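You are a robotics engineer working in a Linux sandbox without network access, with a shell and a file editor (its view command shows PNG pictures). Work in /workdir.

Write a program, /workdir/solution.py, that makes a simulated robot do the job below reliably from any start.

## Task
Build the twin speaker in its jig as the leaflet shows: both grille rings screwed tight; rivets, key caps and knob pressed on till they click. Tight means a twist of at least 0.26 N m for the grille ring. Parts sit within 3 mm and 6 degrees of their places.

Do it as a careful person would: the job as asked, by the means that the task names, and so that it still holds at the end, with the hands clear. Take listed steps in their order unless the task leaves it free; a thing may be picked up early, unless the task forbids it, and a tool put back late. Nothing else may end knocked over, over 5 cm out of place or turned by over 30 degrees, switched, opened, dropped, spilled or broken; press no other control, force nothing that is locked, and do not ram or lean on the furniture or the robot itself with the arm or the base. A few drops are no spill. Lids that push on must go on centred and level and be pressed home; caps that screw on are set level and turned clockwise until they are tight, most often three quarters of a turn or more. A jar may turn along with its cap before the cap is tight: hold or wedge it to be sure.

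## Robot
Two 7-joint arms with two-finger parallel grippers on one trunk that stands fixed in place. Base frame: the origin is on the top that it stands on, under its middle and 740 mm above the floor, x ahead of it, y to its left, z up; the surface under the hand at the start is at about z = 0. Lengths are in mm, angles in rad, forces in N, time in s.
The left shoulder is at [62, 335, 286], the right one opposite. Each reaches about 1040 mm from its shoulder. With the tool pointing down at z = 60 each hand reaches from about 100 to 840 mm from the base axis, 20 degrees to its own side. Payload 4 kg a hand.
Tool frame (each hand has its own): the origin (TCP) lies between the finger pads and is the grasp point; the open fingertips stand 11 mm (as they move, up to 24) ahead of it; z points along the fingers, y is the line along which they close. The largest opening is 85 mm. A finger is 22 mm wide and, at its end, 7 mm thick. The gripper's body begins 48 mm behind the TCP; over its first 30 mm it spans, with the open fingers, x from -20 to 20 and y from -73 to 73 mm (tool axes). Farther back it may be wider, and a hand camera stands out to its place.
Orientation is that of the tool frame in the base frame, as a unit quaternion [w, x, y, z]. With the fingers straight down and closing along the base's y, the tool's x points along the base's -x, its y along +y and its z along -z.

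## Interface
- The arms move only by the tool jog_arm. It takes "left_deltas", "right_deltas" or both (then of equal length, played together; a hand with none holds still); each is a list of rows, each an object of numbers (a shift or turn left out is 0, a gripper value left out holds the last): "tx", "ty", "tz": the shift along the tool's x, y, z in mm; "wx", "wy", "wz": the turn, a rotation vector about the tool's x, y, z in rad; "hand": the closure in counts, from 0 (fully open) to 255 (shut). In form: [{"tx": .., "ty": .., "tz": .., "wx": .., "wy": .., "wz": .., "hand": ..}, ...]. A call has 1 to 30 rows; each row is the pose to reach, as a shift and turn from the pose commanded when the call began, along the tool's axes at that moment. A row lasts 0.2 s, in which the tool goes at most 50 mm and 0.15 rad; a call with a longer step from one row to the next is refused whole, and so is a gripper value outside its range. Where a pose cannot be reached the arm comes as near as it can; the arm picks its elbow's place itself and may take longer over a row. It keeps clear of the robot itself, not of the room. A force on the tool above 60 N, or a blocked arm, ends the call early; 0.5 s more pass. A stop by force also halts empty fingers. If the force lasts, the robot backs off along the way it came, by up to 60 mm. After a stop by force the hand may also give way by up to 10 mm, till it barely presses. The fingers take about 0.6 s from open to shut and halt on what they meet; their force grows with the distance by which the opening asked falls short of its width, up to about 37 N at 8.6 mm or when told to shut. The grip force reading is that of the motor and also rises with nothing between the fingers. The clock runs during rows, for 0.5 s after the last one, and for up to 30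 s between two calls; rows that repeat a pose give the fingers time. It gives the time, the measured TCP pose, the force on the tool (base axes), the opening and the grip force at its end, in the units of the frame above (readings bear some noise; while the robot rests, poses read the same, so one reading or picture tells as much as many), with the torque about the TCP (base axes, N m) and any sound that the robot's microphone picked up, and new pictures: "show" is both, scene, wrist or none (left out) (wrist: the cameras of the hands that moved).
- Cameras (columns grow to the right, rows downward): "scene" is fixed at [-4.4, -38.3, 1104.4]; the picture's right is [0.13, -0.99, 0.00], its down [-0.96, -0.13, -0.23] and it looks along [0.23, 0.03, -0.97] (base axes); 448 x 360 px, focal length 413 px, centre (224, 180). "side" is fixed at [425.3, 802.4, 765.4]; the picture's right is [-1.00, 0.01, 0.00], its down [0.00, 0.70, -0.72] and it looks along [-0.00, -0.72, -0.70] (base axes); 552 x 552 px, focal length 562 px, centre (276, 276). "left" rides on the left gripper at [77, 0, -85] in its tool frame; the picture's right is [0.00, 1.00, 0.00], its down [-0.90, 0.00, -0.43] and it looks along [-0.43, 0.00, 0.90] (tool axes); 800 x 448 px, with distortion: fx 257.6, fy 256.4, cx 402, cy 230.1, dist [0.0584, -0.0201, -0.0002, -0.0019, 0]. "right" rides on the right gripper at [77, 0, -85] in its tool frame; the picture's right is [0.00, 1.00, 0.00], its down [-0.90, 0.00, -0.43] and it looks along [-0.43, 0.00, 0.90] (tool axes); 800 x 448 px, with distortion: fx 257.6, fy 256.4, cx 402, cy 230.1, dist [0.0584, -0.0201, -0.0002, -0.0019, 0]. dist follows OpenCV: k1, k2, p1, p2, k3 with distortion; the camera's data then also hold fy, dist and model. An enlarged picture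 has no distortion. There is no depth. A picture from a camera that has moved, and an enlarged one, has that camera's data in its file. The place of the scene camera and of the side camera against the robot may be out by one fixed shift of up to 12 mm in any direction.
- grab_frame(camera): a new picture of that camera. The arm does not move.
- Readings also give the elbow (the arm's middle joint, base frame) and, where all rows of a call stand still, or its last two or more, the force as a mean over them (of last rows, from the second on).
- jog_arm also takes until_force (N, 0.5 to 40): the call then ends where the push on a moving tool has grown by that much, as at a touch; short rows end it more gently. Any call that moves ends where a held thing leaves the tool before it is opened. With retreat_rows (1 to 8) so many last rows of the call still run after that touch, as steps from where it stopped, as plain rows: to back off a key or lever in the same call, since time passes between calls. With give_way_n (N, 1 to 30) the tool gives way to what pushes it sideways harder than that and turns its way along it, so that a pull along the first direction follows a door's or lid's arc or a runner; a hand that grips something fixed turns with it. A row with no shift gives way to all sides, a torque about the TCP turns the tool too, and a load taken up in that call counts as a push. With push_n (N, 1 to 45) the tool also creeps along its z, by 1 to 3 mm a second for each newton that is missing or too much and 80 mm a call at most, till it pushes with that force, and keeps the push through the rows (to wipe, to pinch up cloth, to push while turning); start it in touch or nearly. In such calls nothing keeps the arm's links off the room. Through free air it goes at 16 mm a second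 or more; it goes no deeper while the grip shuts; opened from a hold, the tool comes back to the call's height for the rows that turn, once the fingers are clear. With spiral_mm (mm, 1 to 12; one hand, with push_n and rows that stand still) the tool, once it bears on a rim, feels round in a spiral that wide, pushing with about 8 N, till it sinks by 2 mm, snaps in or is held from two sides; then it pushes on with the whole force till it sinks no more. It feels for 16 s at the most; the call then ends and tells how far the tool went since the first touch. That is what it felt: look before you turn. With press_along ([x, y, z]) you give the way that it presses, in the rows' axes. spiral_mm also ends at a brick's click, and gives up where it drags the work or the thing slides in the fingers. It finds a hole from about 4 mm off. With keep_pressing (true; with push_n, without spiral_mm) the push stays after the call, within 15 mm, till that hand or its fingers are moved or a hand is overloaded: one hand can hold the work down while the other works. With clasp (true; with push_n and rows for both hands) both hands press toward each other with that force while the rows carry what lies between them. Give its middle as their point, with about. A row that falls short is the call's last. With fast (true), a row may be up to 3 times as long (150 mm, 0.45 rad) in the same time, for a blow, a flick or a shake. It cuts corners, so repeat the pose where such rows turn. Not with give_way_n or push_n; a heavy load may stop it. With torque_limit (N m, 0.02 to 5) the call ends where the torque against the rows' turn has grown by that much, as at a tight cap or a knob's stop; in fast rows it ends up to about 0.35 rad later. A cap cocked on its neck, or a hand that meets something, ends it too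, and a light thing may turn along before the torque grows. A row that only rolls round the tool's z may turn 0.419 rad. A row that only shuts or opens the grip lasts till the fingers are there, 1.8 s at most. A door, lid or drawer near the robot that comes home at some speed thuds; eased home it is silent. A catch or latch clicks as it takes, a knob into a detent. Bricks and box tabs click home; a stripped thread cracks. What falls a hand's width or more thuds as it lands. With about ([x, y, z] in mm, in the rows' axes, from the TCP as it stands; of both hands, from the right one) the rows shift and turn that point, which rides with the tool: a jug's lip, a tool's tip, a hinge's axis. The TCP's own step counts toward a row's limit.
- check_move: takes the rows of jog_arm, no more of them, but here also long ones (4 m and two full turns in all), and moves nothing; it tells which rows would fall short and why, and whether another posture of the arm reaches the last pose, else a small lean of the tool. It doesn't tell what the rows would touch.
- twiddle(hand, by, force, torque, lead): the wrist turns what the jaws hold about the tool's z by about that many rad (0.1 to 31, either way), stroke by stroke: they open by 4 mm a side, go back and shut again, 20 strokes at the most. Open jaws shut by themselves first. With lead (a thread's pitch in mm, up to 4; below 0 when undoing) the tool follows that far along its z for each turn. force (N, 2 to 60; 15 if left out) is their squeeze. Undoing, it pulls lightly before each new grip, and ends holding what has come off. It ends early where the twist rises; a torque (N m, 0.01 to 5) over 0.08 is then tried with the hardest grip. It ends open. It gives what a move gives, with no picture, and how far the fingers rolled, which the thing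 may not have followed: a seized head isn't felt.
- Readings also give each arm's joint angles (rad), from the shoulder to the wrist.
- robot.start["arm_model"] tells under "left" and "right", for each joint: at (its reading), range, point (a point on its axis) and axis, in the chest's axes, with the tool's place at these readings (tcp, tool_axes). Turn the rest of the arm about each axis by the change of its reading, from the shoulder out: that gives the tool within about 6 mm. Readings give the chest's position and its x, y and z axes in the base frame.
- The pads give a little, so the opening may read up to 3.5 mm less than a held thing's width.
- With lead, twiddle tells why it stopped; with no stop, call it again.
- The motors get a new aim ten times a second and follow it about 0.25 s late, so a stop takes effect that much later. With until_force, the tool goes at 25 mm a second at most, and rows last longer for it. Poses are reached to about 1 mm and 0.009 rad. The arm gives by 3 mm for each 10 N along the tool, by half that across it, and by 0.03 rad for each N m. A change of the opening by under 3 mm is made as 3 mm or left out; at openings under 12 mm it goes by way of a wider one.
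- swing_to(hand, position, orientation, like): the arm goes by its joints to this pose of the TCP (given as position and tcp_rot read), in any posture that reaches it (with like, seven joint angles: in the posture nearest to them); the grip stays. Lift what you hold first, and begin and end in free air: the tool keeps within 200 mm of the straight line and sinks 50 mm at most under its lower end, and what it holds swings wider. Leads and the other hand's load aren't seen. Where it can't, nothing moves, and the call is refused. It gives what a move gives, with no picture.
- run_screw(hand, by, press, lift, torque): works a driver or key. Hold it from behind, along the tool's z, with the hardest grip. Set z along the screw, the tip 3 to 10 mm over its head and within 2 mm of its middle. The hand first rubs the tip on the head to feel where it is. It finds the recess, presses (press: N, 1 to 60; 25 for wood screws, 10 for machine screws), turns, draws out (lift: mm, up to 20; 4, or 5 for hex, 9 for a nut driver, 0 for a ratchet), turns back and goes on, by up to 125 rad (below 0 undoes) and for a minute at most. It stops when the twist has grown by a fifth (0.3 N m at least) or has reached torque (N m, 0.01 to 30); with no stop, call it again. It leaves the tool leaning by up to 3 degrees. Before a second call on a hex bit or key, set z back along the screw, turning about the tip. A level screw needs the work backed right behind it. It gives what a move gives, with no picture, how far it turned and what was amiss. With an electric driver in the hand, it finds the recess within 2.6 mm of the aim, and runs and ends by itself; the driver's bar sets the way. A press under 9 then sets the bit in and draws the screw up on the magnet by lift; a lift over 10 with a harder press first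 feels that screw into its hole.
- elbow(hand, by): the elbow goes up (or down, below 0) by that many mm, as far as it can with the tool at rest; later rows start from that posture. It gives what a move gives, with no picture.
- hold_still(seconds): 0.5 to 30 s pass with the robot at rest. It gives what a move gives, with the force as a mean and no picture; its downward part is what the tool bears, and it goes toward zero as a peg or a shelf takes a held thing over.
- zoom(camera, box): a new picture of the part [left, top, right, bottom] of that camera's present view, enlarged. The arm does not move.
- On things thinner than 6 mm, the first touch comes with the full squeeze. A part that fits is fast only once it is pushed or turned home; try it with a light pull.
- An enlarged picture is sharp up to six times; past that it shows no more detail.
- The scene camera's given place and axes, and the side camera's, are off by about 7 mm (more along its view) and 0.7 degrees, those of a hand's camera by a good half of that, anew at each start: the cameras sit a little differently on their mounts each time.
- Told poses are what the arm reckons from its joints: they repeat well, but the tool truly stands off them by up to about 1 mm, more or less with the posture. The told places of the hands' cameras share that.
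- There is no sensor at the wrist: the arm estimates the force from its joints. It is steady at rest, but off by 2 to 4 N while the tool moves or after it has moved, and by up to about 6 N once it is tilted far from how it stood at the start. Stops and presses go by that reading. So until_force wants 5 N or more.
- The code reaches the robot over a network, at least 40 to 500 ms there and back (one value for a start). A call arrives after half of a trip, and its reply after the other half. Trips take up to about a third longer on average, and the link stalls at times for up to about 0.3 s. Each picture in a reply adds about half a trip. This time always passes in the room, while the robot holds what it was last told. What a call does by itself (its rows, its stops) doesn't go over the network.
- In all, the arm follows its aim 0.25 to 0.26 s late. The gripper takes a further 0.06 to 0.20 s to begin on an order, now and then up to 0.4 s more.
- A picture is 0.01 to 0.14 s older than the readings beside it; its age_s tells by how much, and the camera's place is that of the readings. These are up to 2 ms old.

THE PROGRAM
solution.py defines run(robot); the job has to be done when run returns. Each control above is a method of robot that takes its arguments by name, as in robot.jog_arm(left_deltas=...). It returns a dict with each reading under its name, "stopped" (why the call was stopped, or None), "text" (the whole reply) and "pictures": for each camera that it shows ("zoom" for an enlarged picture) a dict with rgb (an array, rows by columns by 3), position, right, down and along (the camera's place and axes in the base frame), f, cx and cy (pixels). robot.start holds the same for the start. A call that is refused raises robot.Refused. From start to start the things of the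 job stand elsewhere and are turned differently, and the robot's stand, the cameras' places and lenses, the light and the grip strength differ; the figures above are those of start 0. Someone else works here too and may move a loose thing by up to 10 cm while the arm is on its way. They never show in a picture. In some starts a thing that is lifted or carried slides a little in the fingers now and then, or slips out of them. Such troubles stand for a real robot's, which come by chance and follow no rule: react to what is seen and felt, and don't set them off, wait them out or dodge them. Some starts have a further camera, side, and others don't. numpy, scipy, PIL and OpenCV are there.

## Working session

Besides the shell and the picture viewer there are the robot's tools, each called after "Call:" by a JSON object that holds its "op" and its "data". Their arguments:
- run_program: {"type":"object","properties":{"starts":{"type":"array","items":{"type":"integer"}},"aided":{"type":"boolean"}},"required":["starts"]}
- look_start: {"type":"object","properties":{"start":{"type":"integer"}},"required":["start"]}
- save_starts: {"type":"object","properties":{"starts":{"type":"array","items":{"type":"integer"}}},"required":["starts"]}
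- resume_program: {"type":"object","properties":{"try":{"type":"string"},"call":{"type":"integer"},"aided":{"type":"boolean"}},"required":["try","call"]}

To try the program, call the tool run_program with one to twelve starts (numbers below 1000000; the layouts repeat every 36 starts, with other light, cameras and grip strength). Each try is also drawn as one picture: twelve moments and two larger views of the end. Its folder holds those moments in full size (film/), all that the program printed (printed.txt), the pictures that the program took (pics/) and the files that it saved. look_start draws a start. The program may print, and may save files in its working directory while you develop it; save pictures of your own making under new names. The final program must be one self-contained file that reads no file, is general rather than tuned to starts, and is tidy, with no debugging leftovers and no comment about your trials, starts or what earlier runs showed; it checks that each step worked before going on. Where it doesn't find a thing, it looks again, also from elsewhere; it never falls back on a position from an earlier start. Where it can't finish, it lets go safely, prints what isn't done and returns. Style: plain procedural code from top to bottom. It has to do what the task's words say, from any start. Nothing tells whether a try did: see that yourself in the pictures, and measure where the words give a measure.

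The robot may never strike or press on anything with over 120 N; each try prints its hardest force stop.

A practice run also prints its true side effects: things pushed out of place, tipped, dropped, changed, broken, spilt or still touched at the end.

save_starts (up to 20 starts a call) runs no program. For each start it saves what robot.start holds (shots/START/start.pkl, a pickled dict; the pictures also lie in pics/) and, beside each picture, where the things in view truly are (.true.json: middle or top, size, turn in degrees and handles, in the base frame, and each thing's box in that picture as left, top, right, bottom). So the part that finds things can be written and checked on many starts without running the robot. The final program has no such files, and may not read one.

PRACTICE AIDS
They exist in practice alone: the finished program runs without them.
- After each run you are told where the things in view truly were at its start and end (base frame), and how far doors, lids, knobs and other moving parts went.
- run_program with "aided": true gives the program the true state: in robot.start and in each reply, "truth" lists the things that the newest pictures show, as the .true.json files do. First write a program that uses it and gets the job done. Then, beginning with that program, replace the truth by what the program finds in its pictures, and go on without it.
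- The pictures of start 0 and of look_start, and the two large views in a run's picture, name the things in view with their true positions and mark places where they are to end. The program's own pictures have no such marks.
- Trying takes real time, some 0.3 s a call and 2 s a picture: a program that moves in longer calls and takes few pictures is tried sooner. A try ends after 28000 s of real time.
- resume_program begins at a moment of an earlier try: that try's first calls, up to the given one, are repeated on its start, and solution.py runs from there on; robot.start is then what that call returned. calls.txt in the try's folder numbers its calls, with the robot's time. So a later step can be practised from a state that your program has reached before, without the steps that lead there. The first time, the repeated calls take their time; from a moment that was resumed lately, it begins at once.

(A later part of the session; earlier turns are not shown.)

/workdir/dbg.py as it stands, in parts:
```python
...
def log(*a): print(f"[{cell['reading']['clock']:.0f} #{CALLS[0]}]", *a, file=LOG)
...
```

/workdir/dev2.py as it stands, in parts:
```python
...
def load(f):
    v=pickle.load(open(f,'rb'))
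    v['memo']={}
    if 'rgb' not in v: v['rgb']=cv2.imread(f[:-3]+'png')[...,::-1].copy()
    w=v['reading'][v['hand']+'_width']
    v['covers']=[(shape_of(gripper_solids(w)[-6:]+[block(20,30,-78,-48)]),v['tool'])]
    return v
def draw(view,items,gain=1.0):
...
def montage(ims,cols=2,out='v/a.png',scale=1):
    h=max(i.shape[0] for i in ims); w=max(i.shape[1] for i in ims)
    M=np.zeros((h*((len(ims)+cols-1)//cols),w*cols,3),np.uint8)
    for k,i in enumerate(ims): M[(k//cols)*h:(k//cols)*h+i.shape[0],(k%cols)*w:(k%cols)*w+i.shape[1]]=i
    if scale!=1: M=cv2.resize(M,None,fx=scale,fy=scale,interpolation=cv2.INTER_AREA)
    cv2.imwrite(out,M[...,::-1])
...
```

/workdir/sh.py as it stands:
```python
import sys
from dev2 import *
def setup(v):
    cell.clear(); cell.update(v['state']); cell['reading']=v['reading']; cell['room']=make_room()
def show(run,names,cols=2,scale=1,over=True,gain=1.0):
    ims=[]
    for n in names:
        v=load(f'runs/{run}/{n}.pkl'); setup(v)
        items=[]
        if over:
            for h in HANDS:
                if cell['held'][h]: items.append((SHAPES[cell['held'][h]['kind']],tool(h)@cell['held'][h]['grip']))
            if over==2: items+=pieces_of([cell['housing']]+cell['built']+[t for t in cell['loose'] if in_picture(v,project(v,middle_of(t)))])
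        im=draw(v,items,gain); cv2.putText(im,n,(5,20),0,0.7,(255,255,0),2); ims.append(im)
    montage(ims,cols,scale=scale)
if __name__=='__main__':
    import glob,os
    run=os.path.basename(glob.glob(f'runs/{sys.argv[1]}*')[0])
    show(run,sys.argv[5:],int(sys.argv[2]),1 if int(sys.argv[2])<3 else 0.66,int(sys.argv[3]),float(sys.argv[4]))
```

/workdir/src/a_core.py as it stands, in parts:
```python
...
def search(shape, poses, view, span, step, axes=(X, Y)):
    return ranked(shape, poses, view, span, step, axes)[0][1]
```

Call:
{"op": "run_program", "data": {"starts": [36,37,38,40,41,42]}}

```text
start 36: the program ran to its end; ended at 754 s after 399 calls; force stops 0; side effects: none; picture: runs/020_start36/film.png
truly, at the start (base frame, mm): battery pack middle [297.0, 313.0, 10.0], turned -171.0 degrees; felt pad middle [266.0, 193.0, 8.0], turned -100.0 degrees; felt pad middle [294.0, 420.0, 8.0], turned -179.0 degrees; amplifier board middle [450.0, 133.0, 15.0], turned -14.0 degrees; front panel middle [546.0, 370.0, 7.0], turned 32.0 degrees; speaker driver middle [417.0, -44.0, 17.0], turned -75.0 degrees; speaker driver middle [500.0, -112.0, 17.0], turned -98.0 degrees; grille ring middle [557.0, -287.0, 10.0], turned -39.0 degrees; grille ring middle [406.0, -303.0, 10.0], turned -127.0 degrees; push rivet middle [390.0, -213.0, 12.0], turned -45.0 degrees; push rivet middle [516.0, -182.0, 12.0], turned -54.0 degrees; push rivet middle [567.0, -392.0, 12.0], turned -92.0 degrees; push rivet middle [199.0, -321.0, 12.0], turned 57.0 degrees; red key cap middle [479.0, -234.0, 6.0], turned -27.0 degrees; white key cap middle [503.0, 59.0, 6.0], turned 39.0 degrees; yellow key cap middle [244.0, -188.0, 6.0], turned -67.0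 degrees
truly, at the end (base frame, mm): battery pack middle [310.0, -10.0, 22.0], turned 90.0 degrees; felt pad middle [310.0, 58.0, 20.0], turned 90.0 degrees; felt pad middle [310.0, -78.0, 20.0], turned -90.0 degrees; amplifier board middle [310.0, -10.0, 50.0], turned -90.0 degrees; front panel middle [322.0, 41.0, 65.0], turned 97.0 degrees; speaker driver middle [417.0, -44.0, 17.0], turned -75.0 degrees; speaker driver middle [500.0, -112.0, 17.0], turned -98.0 degrees; grille ring middle [557.0, -287.0, 10.0], turned -39.0 degrees; grille ring middle [406.0, -303.0, 10.0], turned -127.0 degrees; push rivet middle [390.0, -213.0, 12.0], turned -45.0 degrees; push rivet middle [516.0, -182.0, 12.0], turned -54.0 degrees; push rivet middle [567.0, -392.0, 12.0], turned -92.0 degrees; push rivet middle [199.0, -321.0, 12.0], turned 57.0 degrees; red key cap middle [479.0, -234.0, 6.0], turned -27.0 degrees; white key cap middle [503.0, 59.0, 6.0], turned 39.0 degrees; yellow key cap middle [244.0, -188.0, 6.0], turned -67.0 degrees
Not built in: front panel, push rivet, push rivet, push rivet, push rivet, speaker driver, speaker driver, grille ring, grille ring, red key cap, white key cap, yellow key cap, knob

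start 37: the program ran to its end; ended at 474 s after 205 calls; force stops 0; side effects: none; picture: runs/020_start37/film.png
truly, at the start (base frame, mm): battery pack middle [270.0, 404.0, 10.0], turned 23.0 degrees; felt pad middle [145.0, 435.0, 8.0], turned -80.0 degrees; felt pad middle [254.0, 495.0, 8.0], turned -42.0 degrees; amplifier board middle [481.0, 166.0, 15.0], turned -123.0 degrees; front panel middle [469.0, 361.0, 7.0], turned 113.0 degrees; speaker driver middle [420.0, -124.0, 17.0], turned 132.0 degrees; speaker driver middle [508.0, -77.0, 17.0], turned 157.0 degrees; grille ring middle [281.0, -173.0, 10.0], turned 26.0 degrees; grille ring middle [388.0, -228.0, 10.0], turned 34.0 degrees; push rivet middle [191.0, 106.0, 12.0], turned -42.0 degrees; push rivet middle [218.0, 194.0, 12.0], turned -22.0 degrees; push rivet middle [424.0, -354.0, 12.0], turned 85.0 degrees; push rivet middle [385.0, -79.0, 12.0], turned -98.0 degrees; red key cap middle [163.0, -3.0, 6.0], turned 44.0 degrees; white key cap middle [347.0, -330.0, 6.0], turned -121.0 degrees; yellow key cap middle [428.0, -321.0, 6.0], turned 122.0 degrees
truly, at the end (base frame, mm): battery pack middle [270.0, 404.0, 10.0], turned 23.0 degrees; felt pad middle [145.0, 435.0, 8.0], turned -80.0 degrees; felt pad middle [311.0, 158.0, 20.0], turned -90.0 degrees; amplifier board middle [481.0, 166.0, 15.0], turned -123.0 degrees; front panel middle [469.0, 361.0, 7.0], turned 113.0 degrees; speaker driver middle [420.0, -124.0, 17.0], turned 132.0 degrees; speaker driver middle [508.0, -77.0, 17.0], turned 157.0 degrees; grille ring middle [281.0, -173.0, 10.0], turned 26.0 degrees; grille ring middle [388.0, -228.0, 10.0], turned 34.0 degrees; push rivet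 middle [191.0, 106.0, 12.0], turned -42.0 degrees; push rivet middle [218.0, 194.0, 12.0], turned -22.0 degrees; push rivet middle [424.0, -354.0, 12.0], turned 85.0 degrees; push rivet middle [385.0, -79.0, 12.0], turned -98.0 degrees; red key cap middle [163.0, -3.0, 6.0], turned 44.0 degrees; white key cap middle [347.0, -330.0, 6.0], turned -121.0 degrees; yellow key cap middle [428.0, -321.0, 6.0], turned 122.0 degrees
Not built in: felt pad, battery pack, amplifier board, front panel, push rivet, push rivet, push rivet, push rivet, speaker driver, speaker driver, grille ring, grille ring, red key cap, white key cap, yellow key cap, knob

start 38: the program ran to its end; ended at 1201 s after 596 calls; force stops 0; side effects: none; picture: runs/020_start38/film.png
truly, at the start (base frame, mm): battery pack middle [169.0, 267.0, 10.0], turned 33.0 degrees; felt pad middle [286.0, 300.0, 8.0], turned -167.0 degrees; felt pad middle [148.0, 463.0, 8.0], turned 31.0 degrees; amplifier board middle [454.0, 260.0, 15.0], turned -68.0 degrees; front panel middle [393.0, 467.0, 7.0], turned -62.0 degrees; speaker driver middle [418.0, -176.0, 17.0], turned 138.0 degrees; speaker driver middle [535.0, -287.0, 17.0], turned 147.0 degrees; grille ring middle [195.0, -154.0, 10.0], turned 141.0 degrees; grille ring middle [238.0, -280.0, 10.0], turned 176.0 degrees; push rivet middle [439.0, -87.0, 12.0], turned 34.0 degrees; push rivet middle [474.0, -201.0, 12.0], turned 154.0 degrees; push rivet middle [316.0, -166.0, 12.0], turned -68.0 degrees; push rivet middle [454.0, -286.0, 12.0], turned 173.0 degrees; red key cap middle [525.0, 51.0, 6.0], turned -159.0 degrees; white key cap middle [396.0, 40.0, 6.0], turned -142.0 degrees; yellow key cap middle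 [364.0, -100.0, 6.0], turned -99.0 degrees
truly, at the end (base frame, mm): battery pack middle [310.0, 90.0, 22.0], turned -90.0 degrees; felt pad middle [310.0, 158.0, 20.0], turned 91.0 degrees; felt pad middle [311.0, 22.0, 20.0], turned 91.0 degrees; amplifier board middle [311.0, 89.0, 50.0], turned -89.0 degrees; front panel middle [310.0, 90.0, 55.0], turned -90.0 degrees; speaker driver middle [310.0, 156.0, 53.0], turned 108.0 degrees; speaker driver middle [310.0, 25.0, 53.0], turned -168.0 degrees; grille ring middle [309.0, 156.0, 64.0], turned -64.0 degrees; grille ring middle [310.0, 24.0, 64.0], turned 70.0 degrees; push rivet middle [347.0, -11.0, 53.0], turned -170.0 degrees; push rivet middle [346.0, 191.0, 53.0], turned 86.0 degrees; push rivet middle [275.0, -11.0, 53.0], turned 22.0 degrees; push rivet middle [274.0, 191.0, 53.0], turned 144.0 degrees; red key cap middle [294.0, 107.0, 62.0], turned -158.0 degrees; white key cap middle [295.0, 89.0, 62.0], turned 128.0 degrees; yellow key cap middle [295.0, 71.0, 62.0], turned -129.0 degrees
The speaker is built.

start 40: the program ran to its end; ended at 661 s after 337 calls; force stops 0; side effects: none; picture: runs/020_start40/film.png
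truly, at the start (base frame, mm): battery pack middle [120.0, 154.0, 10.0], turned 6.0 degrees; felt pad middle [327.0, 236.0, 8.0], turned -76.0 degrees; felt pad middle [151.0, 392.0, 8.0], turned -81.0 degrees; amplifier board middle [441.0, 181.0, 15.0], turned -147.0 degrees; front panel middle [445.0, 396.0, 7.0], turned -11.0 degrees; speaker driver middle [343.0, -284.0, 17.0], turned -62.0 degrees; speaker driver middle [607.0, -310.0, 17.0], turned 155.0 degrees; grille ring middle [254.0, -143.0, 10.0], turned 11.0 degrees; grille ring middle [368.0, -152.0, 10.0], turned 39.0 degrees; push rivet middle [532.0, 159.0, 12.0], turned 57.0 degrees; push rivet middle [235.0, 53.0, 10.0], turned -158.0 degrees; push rivet middle [393.0, -37.0, 7.0], turned 2.0 degrees; push rivet middle [451.0, -232.0, 12.0], turned 156.0 degrees; white key cap middle [368.0, -350.0, 6.0], turned -116.0 degrees; yellow key cap middle [183.0, 82.0, 6.0], turned 55.0 degrees; volume knob middle [421.0, -224.0, 9.0], turned -145.0 degrees
truly, at the end (base frame, mm): battery pack middle [310.0, 40.0, 22.0], turned -90.0 degrees; felt pad middle [310.0, 108.0, 20.0], turned -90.0 degrees; felt pad middle [309.0, -28.0, 20.0], turned -90.0 degrees; amplifier board middle [310.0, 40.0, 50.0], turned -90.0 degrees; front panel middle [295.0, 280.0, 11.0], turned -37.0 degrees; speaker driver middle [343.0, -284.0, 17.0], turned -62.0 degrees; speaker driver middle [607.0, -310.0, 17.0], turned 155.0 degrees; grille ring middle [254.0, -143.0, 10.0], turned 11.0 degrees; grille ring middle [368.0, -152.0, 10.0], turned 39.0 degrees; push rivet middle [532.0, 159.0, 12.0], turned 57.0 degrees; push rivet middle [235.0, 53.0, 10.0], turned -158.0 degrees; push rivet middle [393.0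, -37.0, 7.0], turned 2.0 degrees; push rivet middle [451.0, -232.0, 12.0], turned 156.0 degrees; red key cap middle [109.0, -146.0, 6.0], turned -21.0 degrees; white key cap middle [368.0, -350.0, 6.0], turned -116.0 degrees; yellow key cap middle [183.0, 82.0, 6.0], turned 55.0 degrees
Not built in: front panel, push rivet, push rivet, push rivet, push rivet, speaker driver, speaker driver, grille ring, grille ring, red key cap, white key cap, yellow key cap, knob

start 41: the program ran to its end; ended at 1400 s after 658 calls; force stops 0; side effects: none; picture: runs/020_start41/film.png
truly, at the start (base frame, mm): battery pack middle [225.0, 318.0, 10.0], turned 19.0 degrees; felt pad middle [386.0, 409.0, 8.0], turned 128.0 degrees; felt pad middle [343.0, 538.0, 8.0], turned 147.0 degrees; amplifier board middle [431.0, 201.0, 15.0], turned -106.0 degrees; front panel middle [494.0, 473.0, 7.0], turned 91.0 degrees; speaker driver middle [97.0, -86.0, 17.0], turned 115.0 degrees; speaker driver middle [362.0, -196.0, 17.0], turned -69.0 degrees; grille ring middle [479.0, -152.0, 10.0], turned 88.0 degrees; grille ring middle [444.0, -282.0, 10.0], turned 24.0 degrees; push rivet middle [252.0, -74.0, 12.0], turned 11.0 degrees; push rivet middle [531.0, 52.0, 12.0], turned 55.0 degrees; push rivet middle [495.0, 98.0, 12.0], turned 133.0 degrees; push rivet middle [223.0, -40.0, 12.0], turned 6.0 degrees; red key cap middle [156.0, -99.0, 6.0], turned -33.0 degrees; white key cap middle [364.0, -405.0, 6.0], turned 171.0 degrees; yellow key cap middle [588.0, -247.0, 6.0], turned 46.0 degrees
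truly, at the end (base frame, mm): battery pack middle [310.0, 91.0, 22.0], turned -89.0 degrees; felt pad middle [311.0, 22.0, 20.0], turned -90.0 degrees; felt pad middle [310.0, 158.0, 20.0], turned 90.0 degrees; amplifier board middle [311.0, 91.0, 50.0], turned -90.0 degrees; front panel middle [310.0, 90.0, 55.0], turned 90.0 degrees; speaker driver middle [311.0, 23.0, 53.0], turned -155.0 degrees; speaker driver middle [310.0, 156.0, 53.0], turned -98.0 degrees; grille ring middle [309.0, 156.0, 64.0], turned -151.0 degrees; grille ring middle [310.0, 24.0, 64.0], turned -125.0 degrees; push rivet middle [274.0, 191.0, 53.0], turned -175.0 degrees; push rivet middle [275.0, -11.0, 53.0], turned -55.0 degrees; push rivet middle [346.0, 191.0, 53.0], turned 107.0 degrees; push rivet middle [347.0, -11.0, 53.0], turned 113.0 degrees; red key cap middle [295.0, 108.0, 62.0], turned -93.0 degrees; white key cap middle [295.0, 90.0, 62.0], turned -144.0 degrees; yellow key cap middle [295.0, 72.0, 62.0], turned 121.0 degrees
The speaker is built.

start 42: the program ran to its end; ended at 1220 s after 583 calls; force stops 0; side effects: none; picture: runs/020_start42/film.png
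truly, at the start (base frame, mm): battery pack middle [327.0, 303.0, 10.0], turned 153.0 degrees; felt pad middle [164.0, 334.0, 8.0], turned -110.0 degrees; felt pad middle [217.0, 426.0, 8.0], turned -50.0 degrees; amplifier board middle [492.0, 210.0, 15.0], turned -56.0 degrees; front panel middle [433.0, 408.0, 7.0], turned -90.0 degrees; speaker driver middle [293.0, -193.0, 17.0], turned 175.0 degrees; speaker driver middle [225.0, -181.0, 17.0], turned -93.0 degrees; grille ring middle [322.0, -306.0, 10.0], turned -123.0 degrees; grille ring middle [245.0, -84.0, 10.0], turned -46.0 degrees; push rivet middle [225.0, 164.0, 7.0], turned 44.0 degrees; push rivet middle [619.0, -234.0, 12.0], turned -10.0 degrees; push rivet middle [420.0, 169.0, 12.0], turned 69.0 degrees; push rivet middle [486.0, -255.0, 12.0], turned 15.0 degrees; red key cap middle [523.0, 1.0, 6.0], turned 121.0 degrees; white key cap middle [495.0, -74.0, 6.0], turned -179.0 degrees; yellow key cap middle [412.0, 104.0, 6.0], turned -93.0 degrees
truly, at the end (base frame, mm): battery pack middle [309.0, 90.0, 22.0], turned 90.0 degrees; felt pad middle [310.0, 158.0, 20.0], turned 90.0 degrees; felt pad middle [311.0, 22.0, 20.0], turned 91.0 degrees; amplifier board middle [310.0, 91.0, 50.0], turned -90.0 degrees; front panel middle [310.0, 90.0, 55.0], turned -89.0 degrees; speaker driver middle [310.0, 23.0, 53.0], turned -49.0 degrees; speaker driver middle [309.0, 157.0, 53.0], turned -136.0 degrees; grille ring middle [310.0, 24.0, 64.0], turned -133.0 degrees; grille ring middle [309.0, 156.0, 64.0], turned 119.0 degrees; push rivet middle [347.0, -10.0, 53.0], turned 71.0 degrees; push rivet middle [273.0, 191.0, 53.0], turned -80.0 degrees; push rivet middle [275.0, -11.0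, 53.0], turned -40.0 degrees; push rivet middle [345.0, 192.0, 53.0], turned -74.0 degrees; red key cap middle [293.0, 109.0, 62.0], turned 121.0 degrees; white key cap middle [294.0, 91.0, 62.0], turned -88.0 degrees; yellow key cap middle [294.0, 73.0, 62.0], turned 12.0 degrees
The speaker is built.
```

```bash
cd /workdir; cat > lg.py <<'E'
import sys,glob,re
run,pat=sys.argv[1],(sys.argv[2] if len(sys.argv)>2 else '.')
lo,hi=(int(sys.argv[3]),int(sys.argv[4])) if len(sys.argv)>4 else (0,99999)
for d in sorted(glob.glob(f'runs/{run}*')):
    print('==',d)
    for l in open(d+'/log.txt'):
        m=re.match(r'\[\d+ #(\d+)\] *',l)
        if not m: print(l.rstrip()[:200]); continue
        if lo<=int(m[1])<=hi and re.search(pat,l):
            l=m[1]+' '+l[m.end():].rstrip()
            l=re.sub(r' +',' ',l).replace('[ ','[').replace(' ]',']').replace('the commanded pose is now the measured one','')
            if 'UNTIL' in l and 'heard' not in l: continue
            print(l[:int(sys.argv[5]) if len(sys.argv)>5 else 210])
E
python3 lg.py 020_start36 '^(?!.* F \[)' 125 200; python3 lg.py 020_start40 '^(?!.* F \[)' 130 215;  python3 lg.py 020_start37 '^(?!.* F \[)' 40 120
```

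```text
== runs/020_start36
126 held 1.0 [-0.44 0.07 0.29] [-1.94 5.25 -0.35]
128 set down [375. 440.01 0.] [0.49 -0.46 -0.16]
130 PLAN battery pack ('left', 15.3, array([-0., 0., -1.]), False)
134 look1 battery pack 0.99 [0.3 -1.45 0.]
136 look2 battery pack 1.0 [0.01 0.08 0.] [375.31 438.65 0.]
139 place battery pack left 11.8
143 held 0.98 [0.25 -0.07 1.61] [-0.8 67.39 0.07]
144 locate housing 0.8 [-0.16 -0.27 -0.23] -1.9 [309.82 -10.26 -0.33]
146 touch battery pack (0, 0) [0. 0.] [0.3 -0.35 -0.88] [-0.85 3.35 -0.72]
149 SEAT battery pack 1.0 0.3 [0.01 0.18 0.14] [0.41 -3.57 -0.96]
149 checkpoint 3
149 PLAN amplifier board ('left', 11.3, array([0., 0., -1.]), False)
154 look1 amplifier board 0.97 [-0.12 -0.6 0.]
156 look2 amplifier board 0.96 [0.01 0.03 0.36] [450.09 133.32 0.36]
159 >> jog_arm ['stopped in row 4 (left hand): the held thing left the tool; ']
159 LOST amplifier board
159 MISHAP amplifier board
177 survey [('front panel', [546.0, 371.0, 6.0], 0.92), ('rack', [450.0, -95.0, 8.0], 0.79), ('amplifier board', [450.0, 134.0, 14.0], 0.95), ('grille ring', [557.0, -287.0, 10.0], 1.0), ('grille ring', [406.0,
177 PLAN amplifier board ('right', 11.6, array([-0., 0., -1.]), False)
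180 look1 amplifier board 0.98 [-0.36 -0.05 0.]
182 look2 amplifier board 0.95 [0.07 -0.02 0.24] [449.72 133.5 0.24]
185 place amplifier board right 8.1
189 held 0.85 [-0.09 0.04 -0.01] [-0.58 2.36 -2.22]
190 locate housing 0.82 [-0.33 0.28 0.44] 4.2 [309.49 -9.98 0.11]
192 touch amplifier board (0, 0) [0. 0.] [0.2 -0.04 0.05] [-1.41 2.73 1.76]
195 SEAT amplifier board 0.91 0.58 [0.45 0.12 0.03] [-1.06 2. -2.04]
195 checkpoint 4
195 PLAN front panel ('left', 3.3, array([0., 0., -1.]), True)
200 look1 front panel 1.0 [-0.21 -0.11 0.]
== runs/020_start40
136 survey [('front panel', [446.0, 396.0, 6.0], 0.91), ('rack', [450.0, -45.0, 8.0], 0.88), ('amplifier board', [442.0, 182.0, 14.0], 0.95), ('grille ring', [254.0, -142.0, 10.0], 0.95), ('grille ring', [368.0
136 PLAN battery pack ('right', 3.1, array([0. , 0.3 , -0.96]), True)
139 look1 battery pack 1.0 [0.03 -0.55 0.]
141 look2 battery pack 1.0 [-0.23 -0.06 0.27] [249.87 289.89 0.27]
148 held 0.96 [-0.49 -0.11 1.09] [-2.93 -64.96 1.68]
150 set down [475. -335.48 0.] [0.4 0.16 -0.22]
152 PLAN battery pack ('right', 14.9, array([-0., 0., -1.]), False)
156 look1 battery pack 0.98 [0.18 0.56 0.]
158 look2 battery pack 0.99 [0. -0.1 -0.16] [475.19 -335.02 -0.16]
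161 place battery pack right 12.3
165 held 0.99 [0.06 0.16 -0.61] [-3.4 17.64 1.82]
166 locate housing 0.79 [0.16 0.12 -0.2] -2.0 [309.78 39.64 -0.2]
168 touch battery pack (0, 0) [0. 0.] [0.11 -0.28 -1.92] [0.6 7.64 3.6]
171 SEAT battery pack 1.0 0.91 [0.25 0.44 0.68] [1.32 -2.98 -5.39]
171 checkpoint 3
171 PLAN amplifier board ('right', 12.1, array([0., -0., -1.]), False)
176 look1 amplifier board 0.99 [-0.31 -0.44 0.]
178 look2 amplifier board 0.97 [0.06 0.04 0.49] [441.45 181.12 0.49]
181 place amplifier board right 8.4
185 held 0.91 [-0.15 -0.09 0.01] [-0.1 4.5 0.99]
186 locate housing 0.97 [-0.1 -0.1 0.54] -0.2 [309.68 39.54 0.34]
188 touch amplifier board (0, 0) [0. 0.] [-0.24 0.04 -0.04] [0.47 -0.25 -3.43]
191 SEAT amplifier board 0.92 0.61 [0.29 0.03 0.33] [-0.03 -1.38 3.97]
191 checkpoint 4
191 PLAN front panel ('left', 3.4, array([-0., 0., -1.]), True)
196 look1 front panel 1.0 [-0.64 -0.79 0.]
198 look2 front panel 0.85 [-0. 0.03 0.01] [444.95 395.37 0.01]
205 held 0.9 [-0.54 -0.45 -0.68] [0.84 0.18 -0.17]
207 set down [275. 289.54 0.] [0.43 0.44 -0.19]
209 PLAN front panel ('left', 13.5, array([-0., 0., -1.]), False)
212 look1 front panel 0.99 [0.35 -0.1 0.]
214 look2 front panel 0.81 [-0.03 0.01 0.03] [275.32 289.45 0.03]
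== runs/020_start37
41 calib [0.93 0.94 0.94 0.95 0.88 0.88] [0.47 -2.58 0.62] [-0.72 5.95 -1.42] [310.24 90.29 0.72] 2.0
41 calib [0.93 0.94 0.93 0.95 0.88 0.88] [0.4 -2.58 0.61] [-0.73 6.41 -1.81] [310.24 90.28 0.75] 2.3
41 calib [0.93 0.94 0.93 0.95 0.88 0.88] [0.39 -2.58 0.61] [-0.73 6.46 -1.86] [310.24 90.28 0.75] 2.4
42 survey [('front panel', [468.0, 362.0, 6.0], 0.93), ('rack', [451.0, 6.0, 8.0], 0.82), ('amplifier board', [482.0, 168.0, 14.0], 0.94), ('grille ring', [281.0, -173.0, 10.0], 0.97), ('grille ring', [390.0, -
42 checkpoint 0
42 PLAN felt pad ('left', 4.1, array([-0. , 0.43, -0.9]), True)
46 look1 felt pad 0.55 [-2.85 5.42 0.]
48 look2 felt pad 0.38 [-0.3 -0.14 -0.47] [140.44 437.88 -0.47]
48 MISHAP felt pad
66 survey [('front panel', [468.0, 362.0, 6.0], 0.93), ('rack', [450.0, 6.0, 8.0], 0.83), ('amplifier board', [482.0, 168.0, 14.0], 0.94), ('grille ring', [282.0, -173.0, 10.0], 0.96), ('grille ring', [390.0, -
66 PLAN felt pad ('left', 3.3, array([-0.3 , 0. , -0.96]), True)
70 look1 felt pad 1.0 [2.54 -4.83 0.]
72 look2 felt pad 0.01 [0.03 0.05 0.26] [252.91 495.6 0.26]
72 MISHAP felt pad
90 survey [('front panel', [468.0, 362.0, 6.0], 0.93), ('rack', [451.0, 6.0, 8.0], 0.82), ('amplifier board', [482.0, 167.0, 14.0], 0.93), ('grille ring', [281.0, -173.0, 10.0], 0.95), ('grille ring', [390.0, -
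90 PLAN felt pad ('left', 13.1, array([-0., 0., -1.]), False)
94 look1 felt pad 1.0 [2.19 -0.51 0.]
96 look2 felt pad 1.0 [-0.01 -0.06 -0.29] [349.38 515.37 -0.29]
99 place felt pad left 8.2
103 held 0.98 [0.05 -0.26 0.27] [-1.54 -29.65 6.6]
104 locate housing 0.89 [-0.11 0.39 -0.89] 1.7 [310.14 90.68 -0.14]
106 touch felt pad (0, 0) [0. -0.] [-0.18 -1.03 -0.31] [1.6 -5.43 -1.94]
109 SEAT felt pad 0.83 3.26 [0.59 -1.53 2.68] [-1.3 1.93 3.89]
109 checkpoint 1
109 PLAN felt pad ('left', 4.0, array([0. , 0.43, -0.9]), True)
114 look1 felt pad 0.5 [4.59 0.3 0.]
114 MISHAP felt pad
```

```bash
cd /workdir; python3 lg.py 020_start36 '^(?!.* F \[)' 200 245 170; python3 lg.py 020_start40 '^(?!.* F \[)' 214 270 170;  python3 lg.py 020_start37 '^(?!.* F \[)' 120 210 170; python3 lg.py 020 'LOST|left the tool|thud|REFUSED' 0 9999 140; python3 sh.py 020_start37 3 2 1.0 take0a take0a_2 take0b_2 take1a seat0 s0
```

```text
== runs/020_start36
200 look1 front panel 1.0 [-0.21 -0.11 0.]
202 look2 front panel 0.83 [0.07 0.08 -0.22] [545.69 370.51 -0.22]
209 held 0.92 [-0.25 -0.09 -0.14] [-1.25 1.28 -1.71]
211 set down [275. 290.02 0.] [0.04 0.5 -0.21]
213 PLAN front panel ('left', 13.5, array([0., -0., -1.]), False)
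216 look1 front panel 0.98 [0.72 -0.4 0.]
218 look2 front panel 0.8 [-0.1 0.07 0.09] [275.62 289.69 0.09]
221 place front panel left 9.3
223 >> swing_to ['stopped (left hand): the held thing left the tool; ']
223 MISHAP front panel
223 LOST front panel
240 survey [('rack', [450.0, -95.0, 8.0], 0.79), ('grille ring', [557.0, -288.0, 10.0], 0.99), ('grille ring', [406.0, -304.0, 10.0], 0.97), ('speaker driver', [418.0, -4
== runs/020_start40
214 look2 front panel 0.81 [-0.03 0.01 0.03] [275.32 289.45 0.03]
217 place front panel left 9.4
218 >> jog_arm ['stopped in row 3 (left hand): the held thing left the tool; ']
218 MISHAP front panel
218 LOST front panel
235 survey [('front panel', [295.0, 279.0, 6.0], 0.79), ('rack', [450.0, -45.0, 8.0], 0.89), ('grille ring', [254.0, -143.0, 10.0], 0.96), ('grille ring', [368.0, -152.0,
261 survey [('front panel', [295.0, 279.0, 6.0], 0.83), ('rack', [450.0, -45.0, 8.0], 1.0), ('grille ring', [254.0, -142.0, 10.0], 0.98), ('grille ring', [368.0, -152.0, 
261 PLAN front panel ('right', 13.1, array([-0., 0., -1.]), False)
264 look1 front panel 0.59 [-1.3 1.07 0.]
266 look2 front panel 0.39 [1.27 0.1 1.66] [294.54 279.88 1.66]
266 MISHAP front panel
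== runs/020_start37
132 survey [('front panel', [468.0, 362.0, 6.0], 0.94), ('rack', [451.0, 6.0, 8.0], 0.8), ('amplifier board', [481.0, 168.0, 14.0], 0.94), ('grille ring', [281.0, -173.0,
132 PLAN felt pad ('left', 4.1, array([-0. , -0.43, -0.9]), True)
137 look1 felt pad 0.43 [0.25 -1.02 0.]
137 MISHAP felt pad
154 survey [('front panel', [468.0, 362.0, 6.0], 0.93), ('rack', [450.0, 6.0, 8.0], 0.82), ('amplifier board', [481.0, 168.0, 14.0], 0.93), ('grille ring', [282.0, -173.0
154 PLAN felt pad ('left', 4.1, array([0. , 0.43, -0.9]), True)
159 look1 felt pad 0.58 [-3.7 5.44 0.]
161 look2 felt pad 0.37 [1.18 0.42 1.73] [141.59 438.64 1.73]
161 MISHAP felt pad
179 survey [('front panel', [468.0, 363.0, 6.0], 0.94), ('rack', [451.0, 6.0, 8.0], 0.81), ('amplifier board', [481.0, 168.0, 14.0], 0.95), ('grille ring', [281.0, -173.0
179 PLAN felt pad ('left', 4.1, array([0. , 0.43, -0.9]), True)
184 look1 felt pad 0.53 [-1.34 6.49 0.]
186 look2 felt pad 0.38 [0.14 0.04 0.22] [140.67 438.08 0.22]
186 MISHAP felt pad
204 survey [('front panel', [468.0, 362.0, 6.0], 0.93), ('rack', [451.0, 5.0, 8.0], 0.81), ('amplifier board', [481.0, 167.0, 14.0], 0.93), ('grille ring', [281.0, -173.0
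205 END ['felt pad', 'battery pack', 'amplifier board', 'front panel', 'push rivet', 'push rivet', 'push rivet', 'push rivet', 'speaker driver', 'speaker driver', 'grille
== runs/020_start36
159 >> jog_arm ['stopped in row 4 (left hand): the held thing left the tool; ']
159 LOST amplifier board
223 >> swing_to ['stopped (left hand): the held thing left the tool; ']
223 LOST front panel
== runs/020_start37
== runs/020_start38
== runs/020_start40
218 >> jog_arm ['stopped in row 3 (left hand): the held thing left the tool; ']
218 LOST front panel
== runs/020_start41
== runs/020_start42
```

View /workdir/v/a.png

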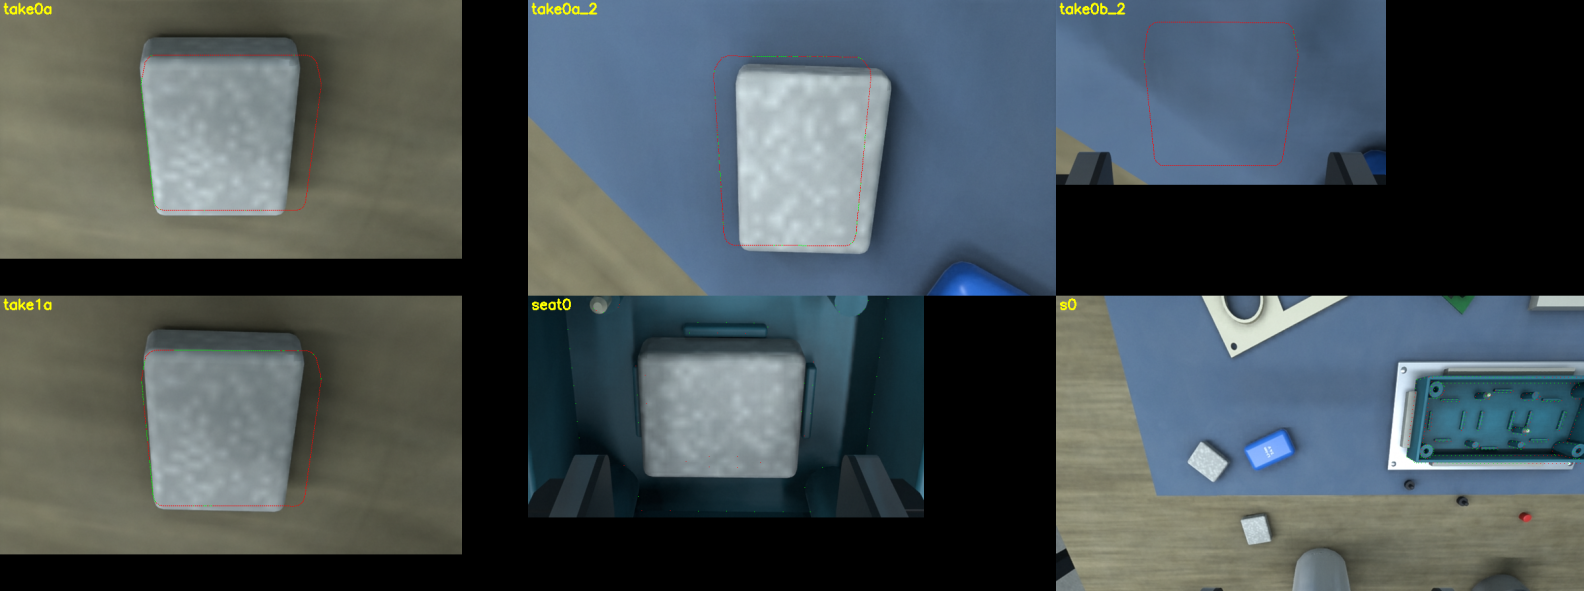

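```bash
cd /workdir; sed -n '205,226p' runs/020_start36/calls.txt | cut -c1-120; python3 - <<'E'
from dev2 import *
ims=[]
for f in ['runs/020_start36/r4_3.pkl','runs/020_start36/r4_7.pkl','runs/020_start40/r4_0.pkl','runs/020_start40/take4b_3.pkl']:
    ims.append(draw(load(f),[],1.2))
montage(ims,2)
E
```

```text
205 384.8 s jog_arm
206 385.6 s jog_arm
207 392.6 s swing_to
208 393.4 s jog_arm
209 393.5 s zoom
210 396.0 s jog_arm
211 398.3 s jog_arm
212 399.3 s jog_arm
213 400.9 s jog_arm
214 401.8 s jog_arm
215 403.5 s swing_to
216 403.6 s zoom
217 405.5 s jog_arm
218 405.6 s zoom
219 408.2 s jog_arm
220 410.1 s jog_arm
221 411.5 s jog_arm
222 412.8 s jog_arm
223 415.2 s swing_to
224 419.0 s swing_to
225 419.1 s zoom
226 421.7 s swing_to
```

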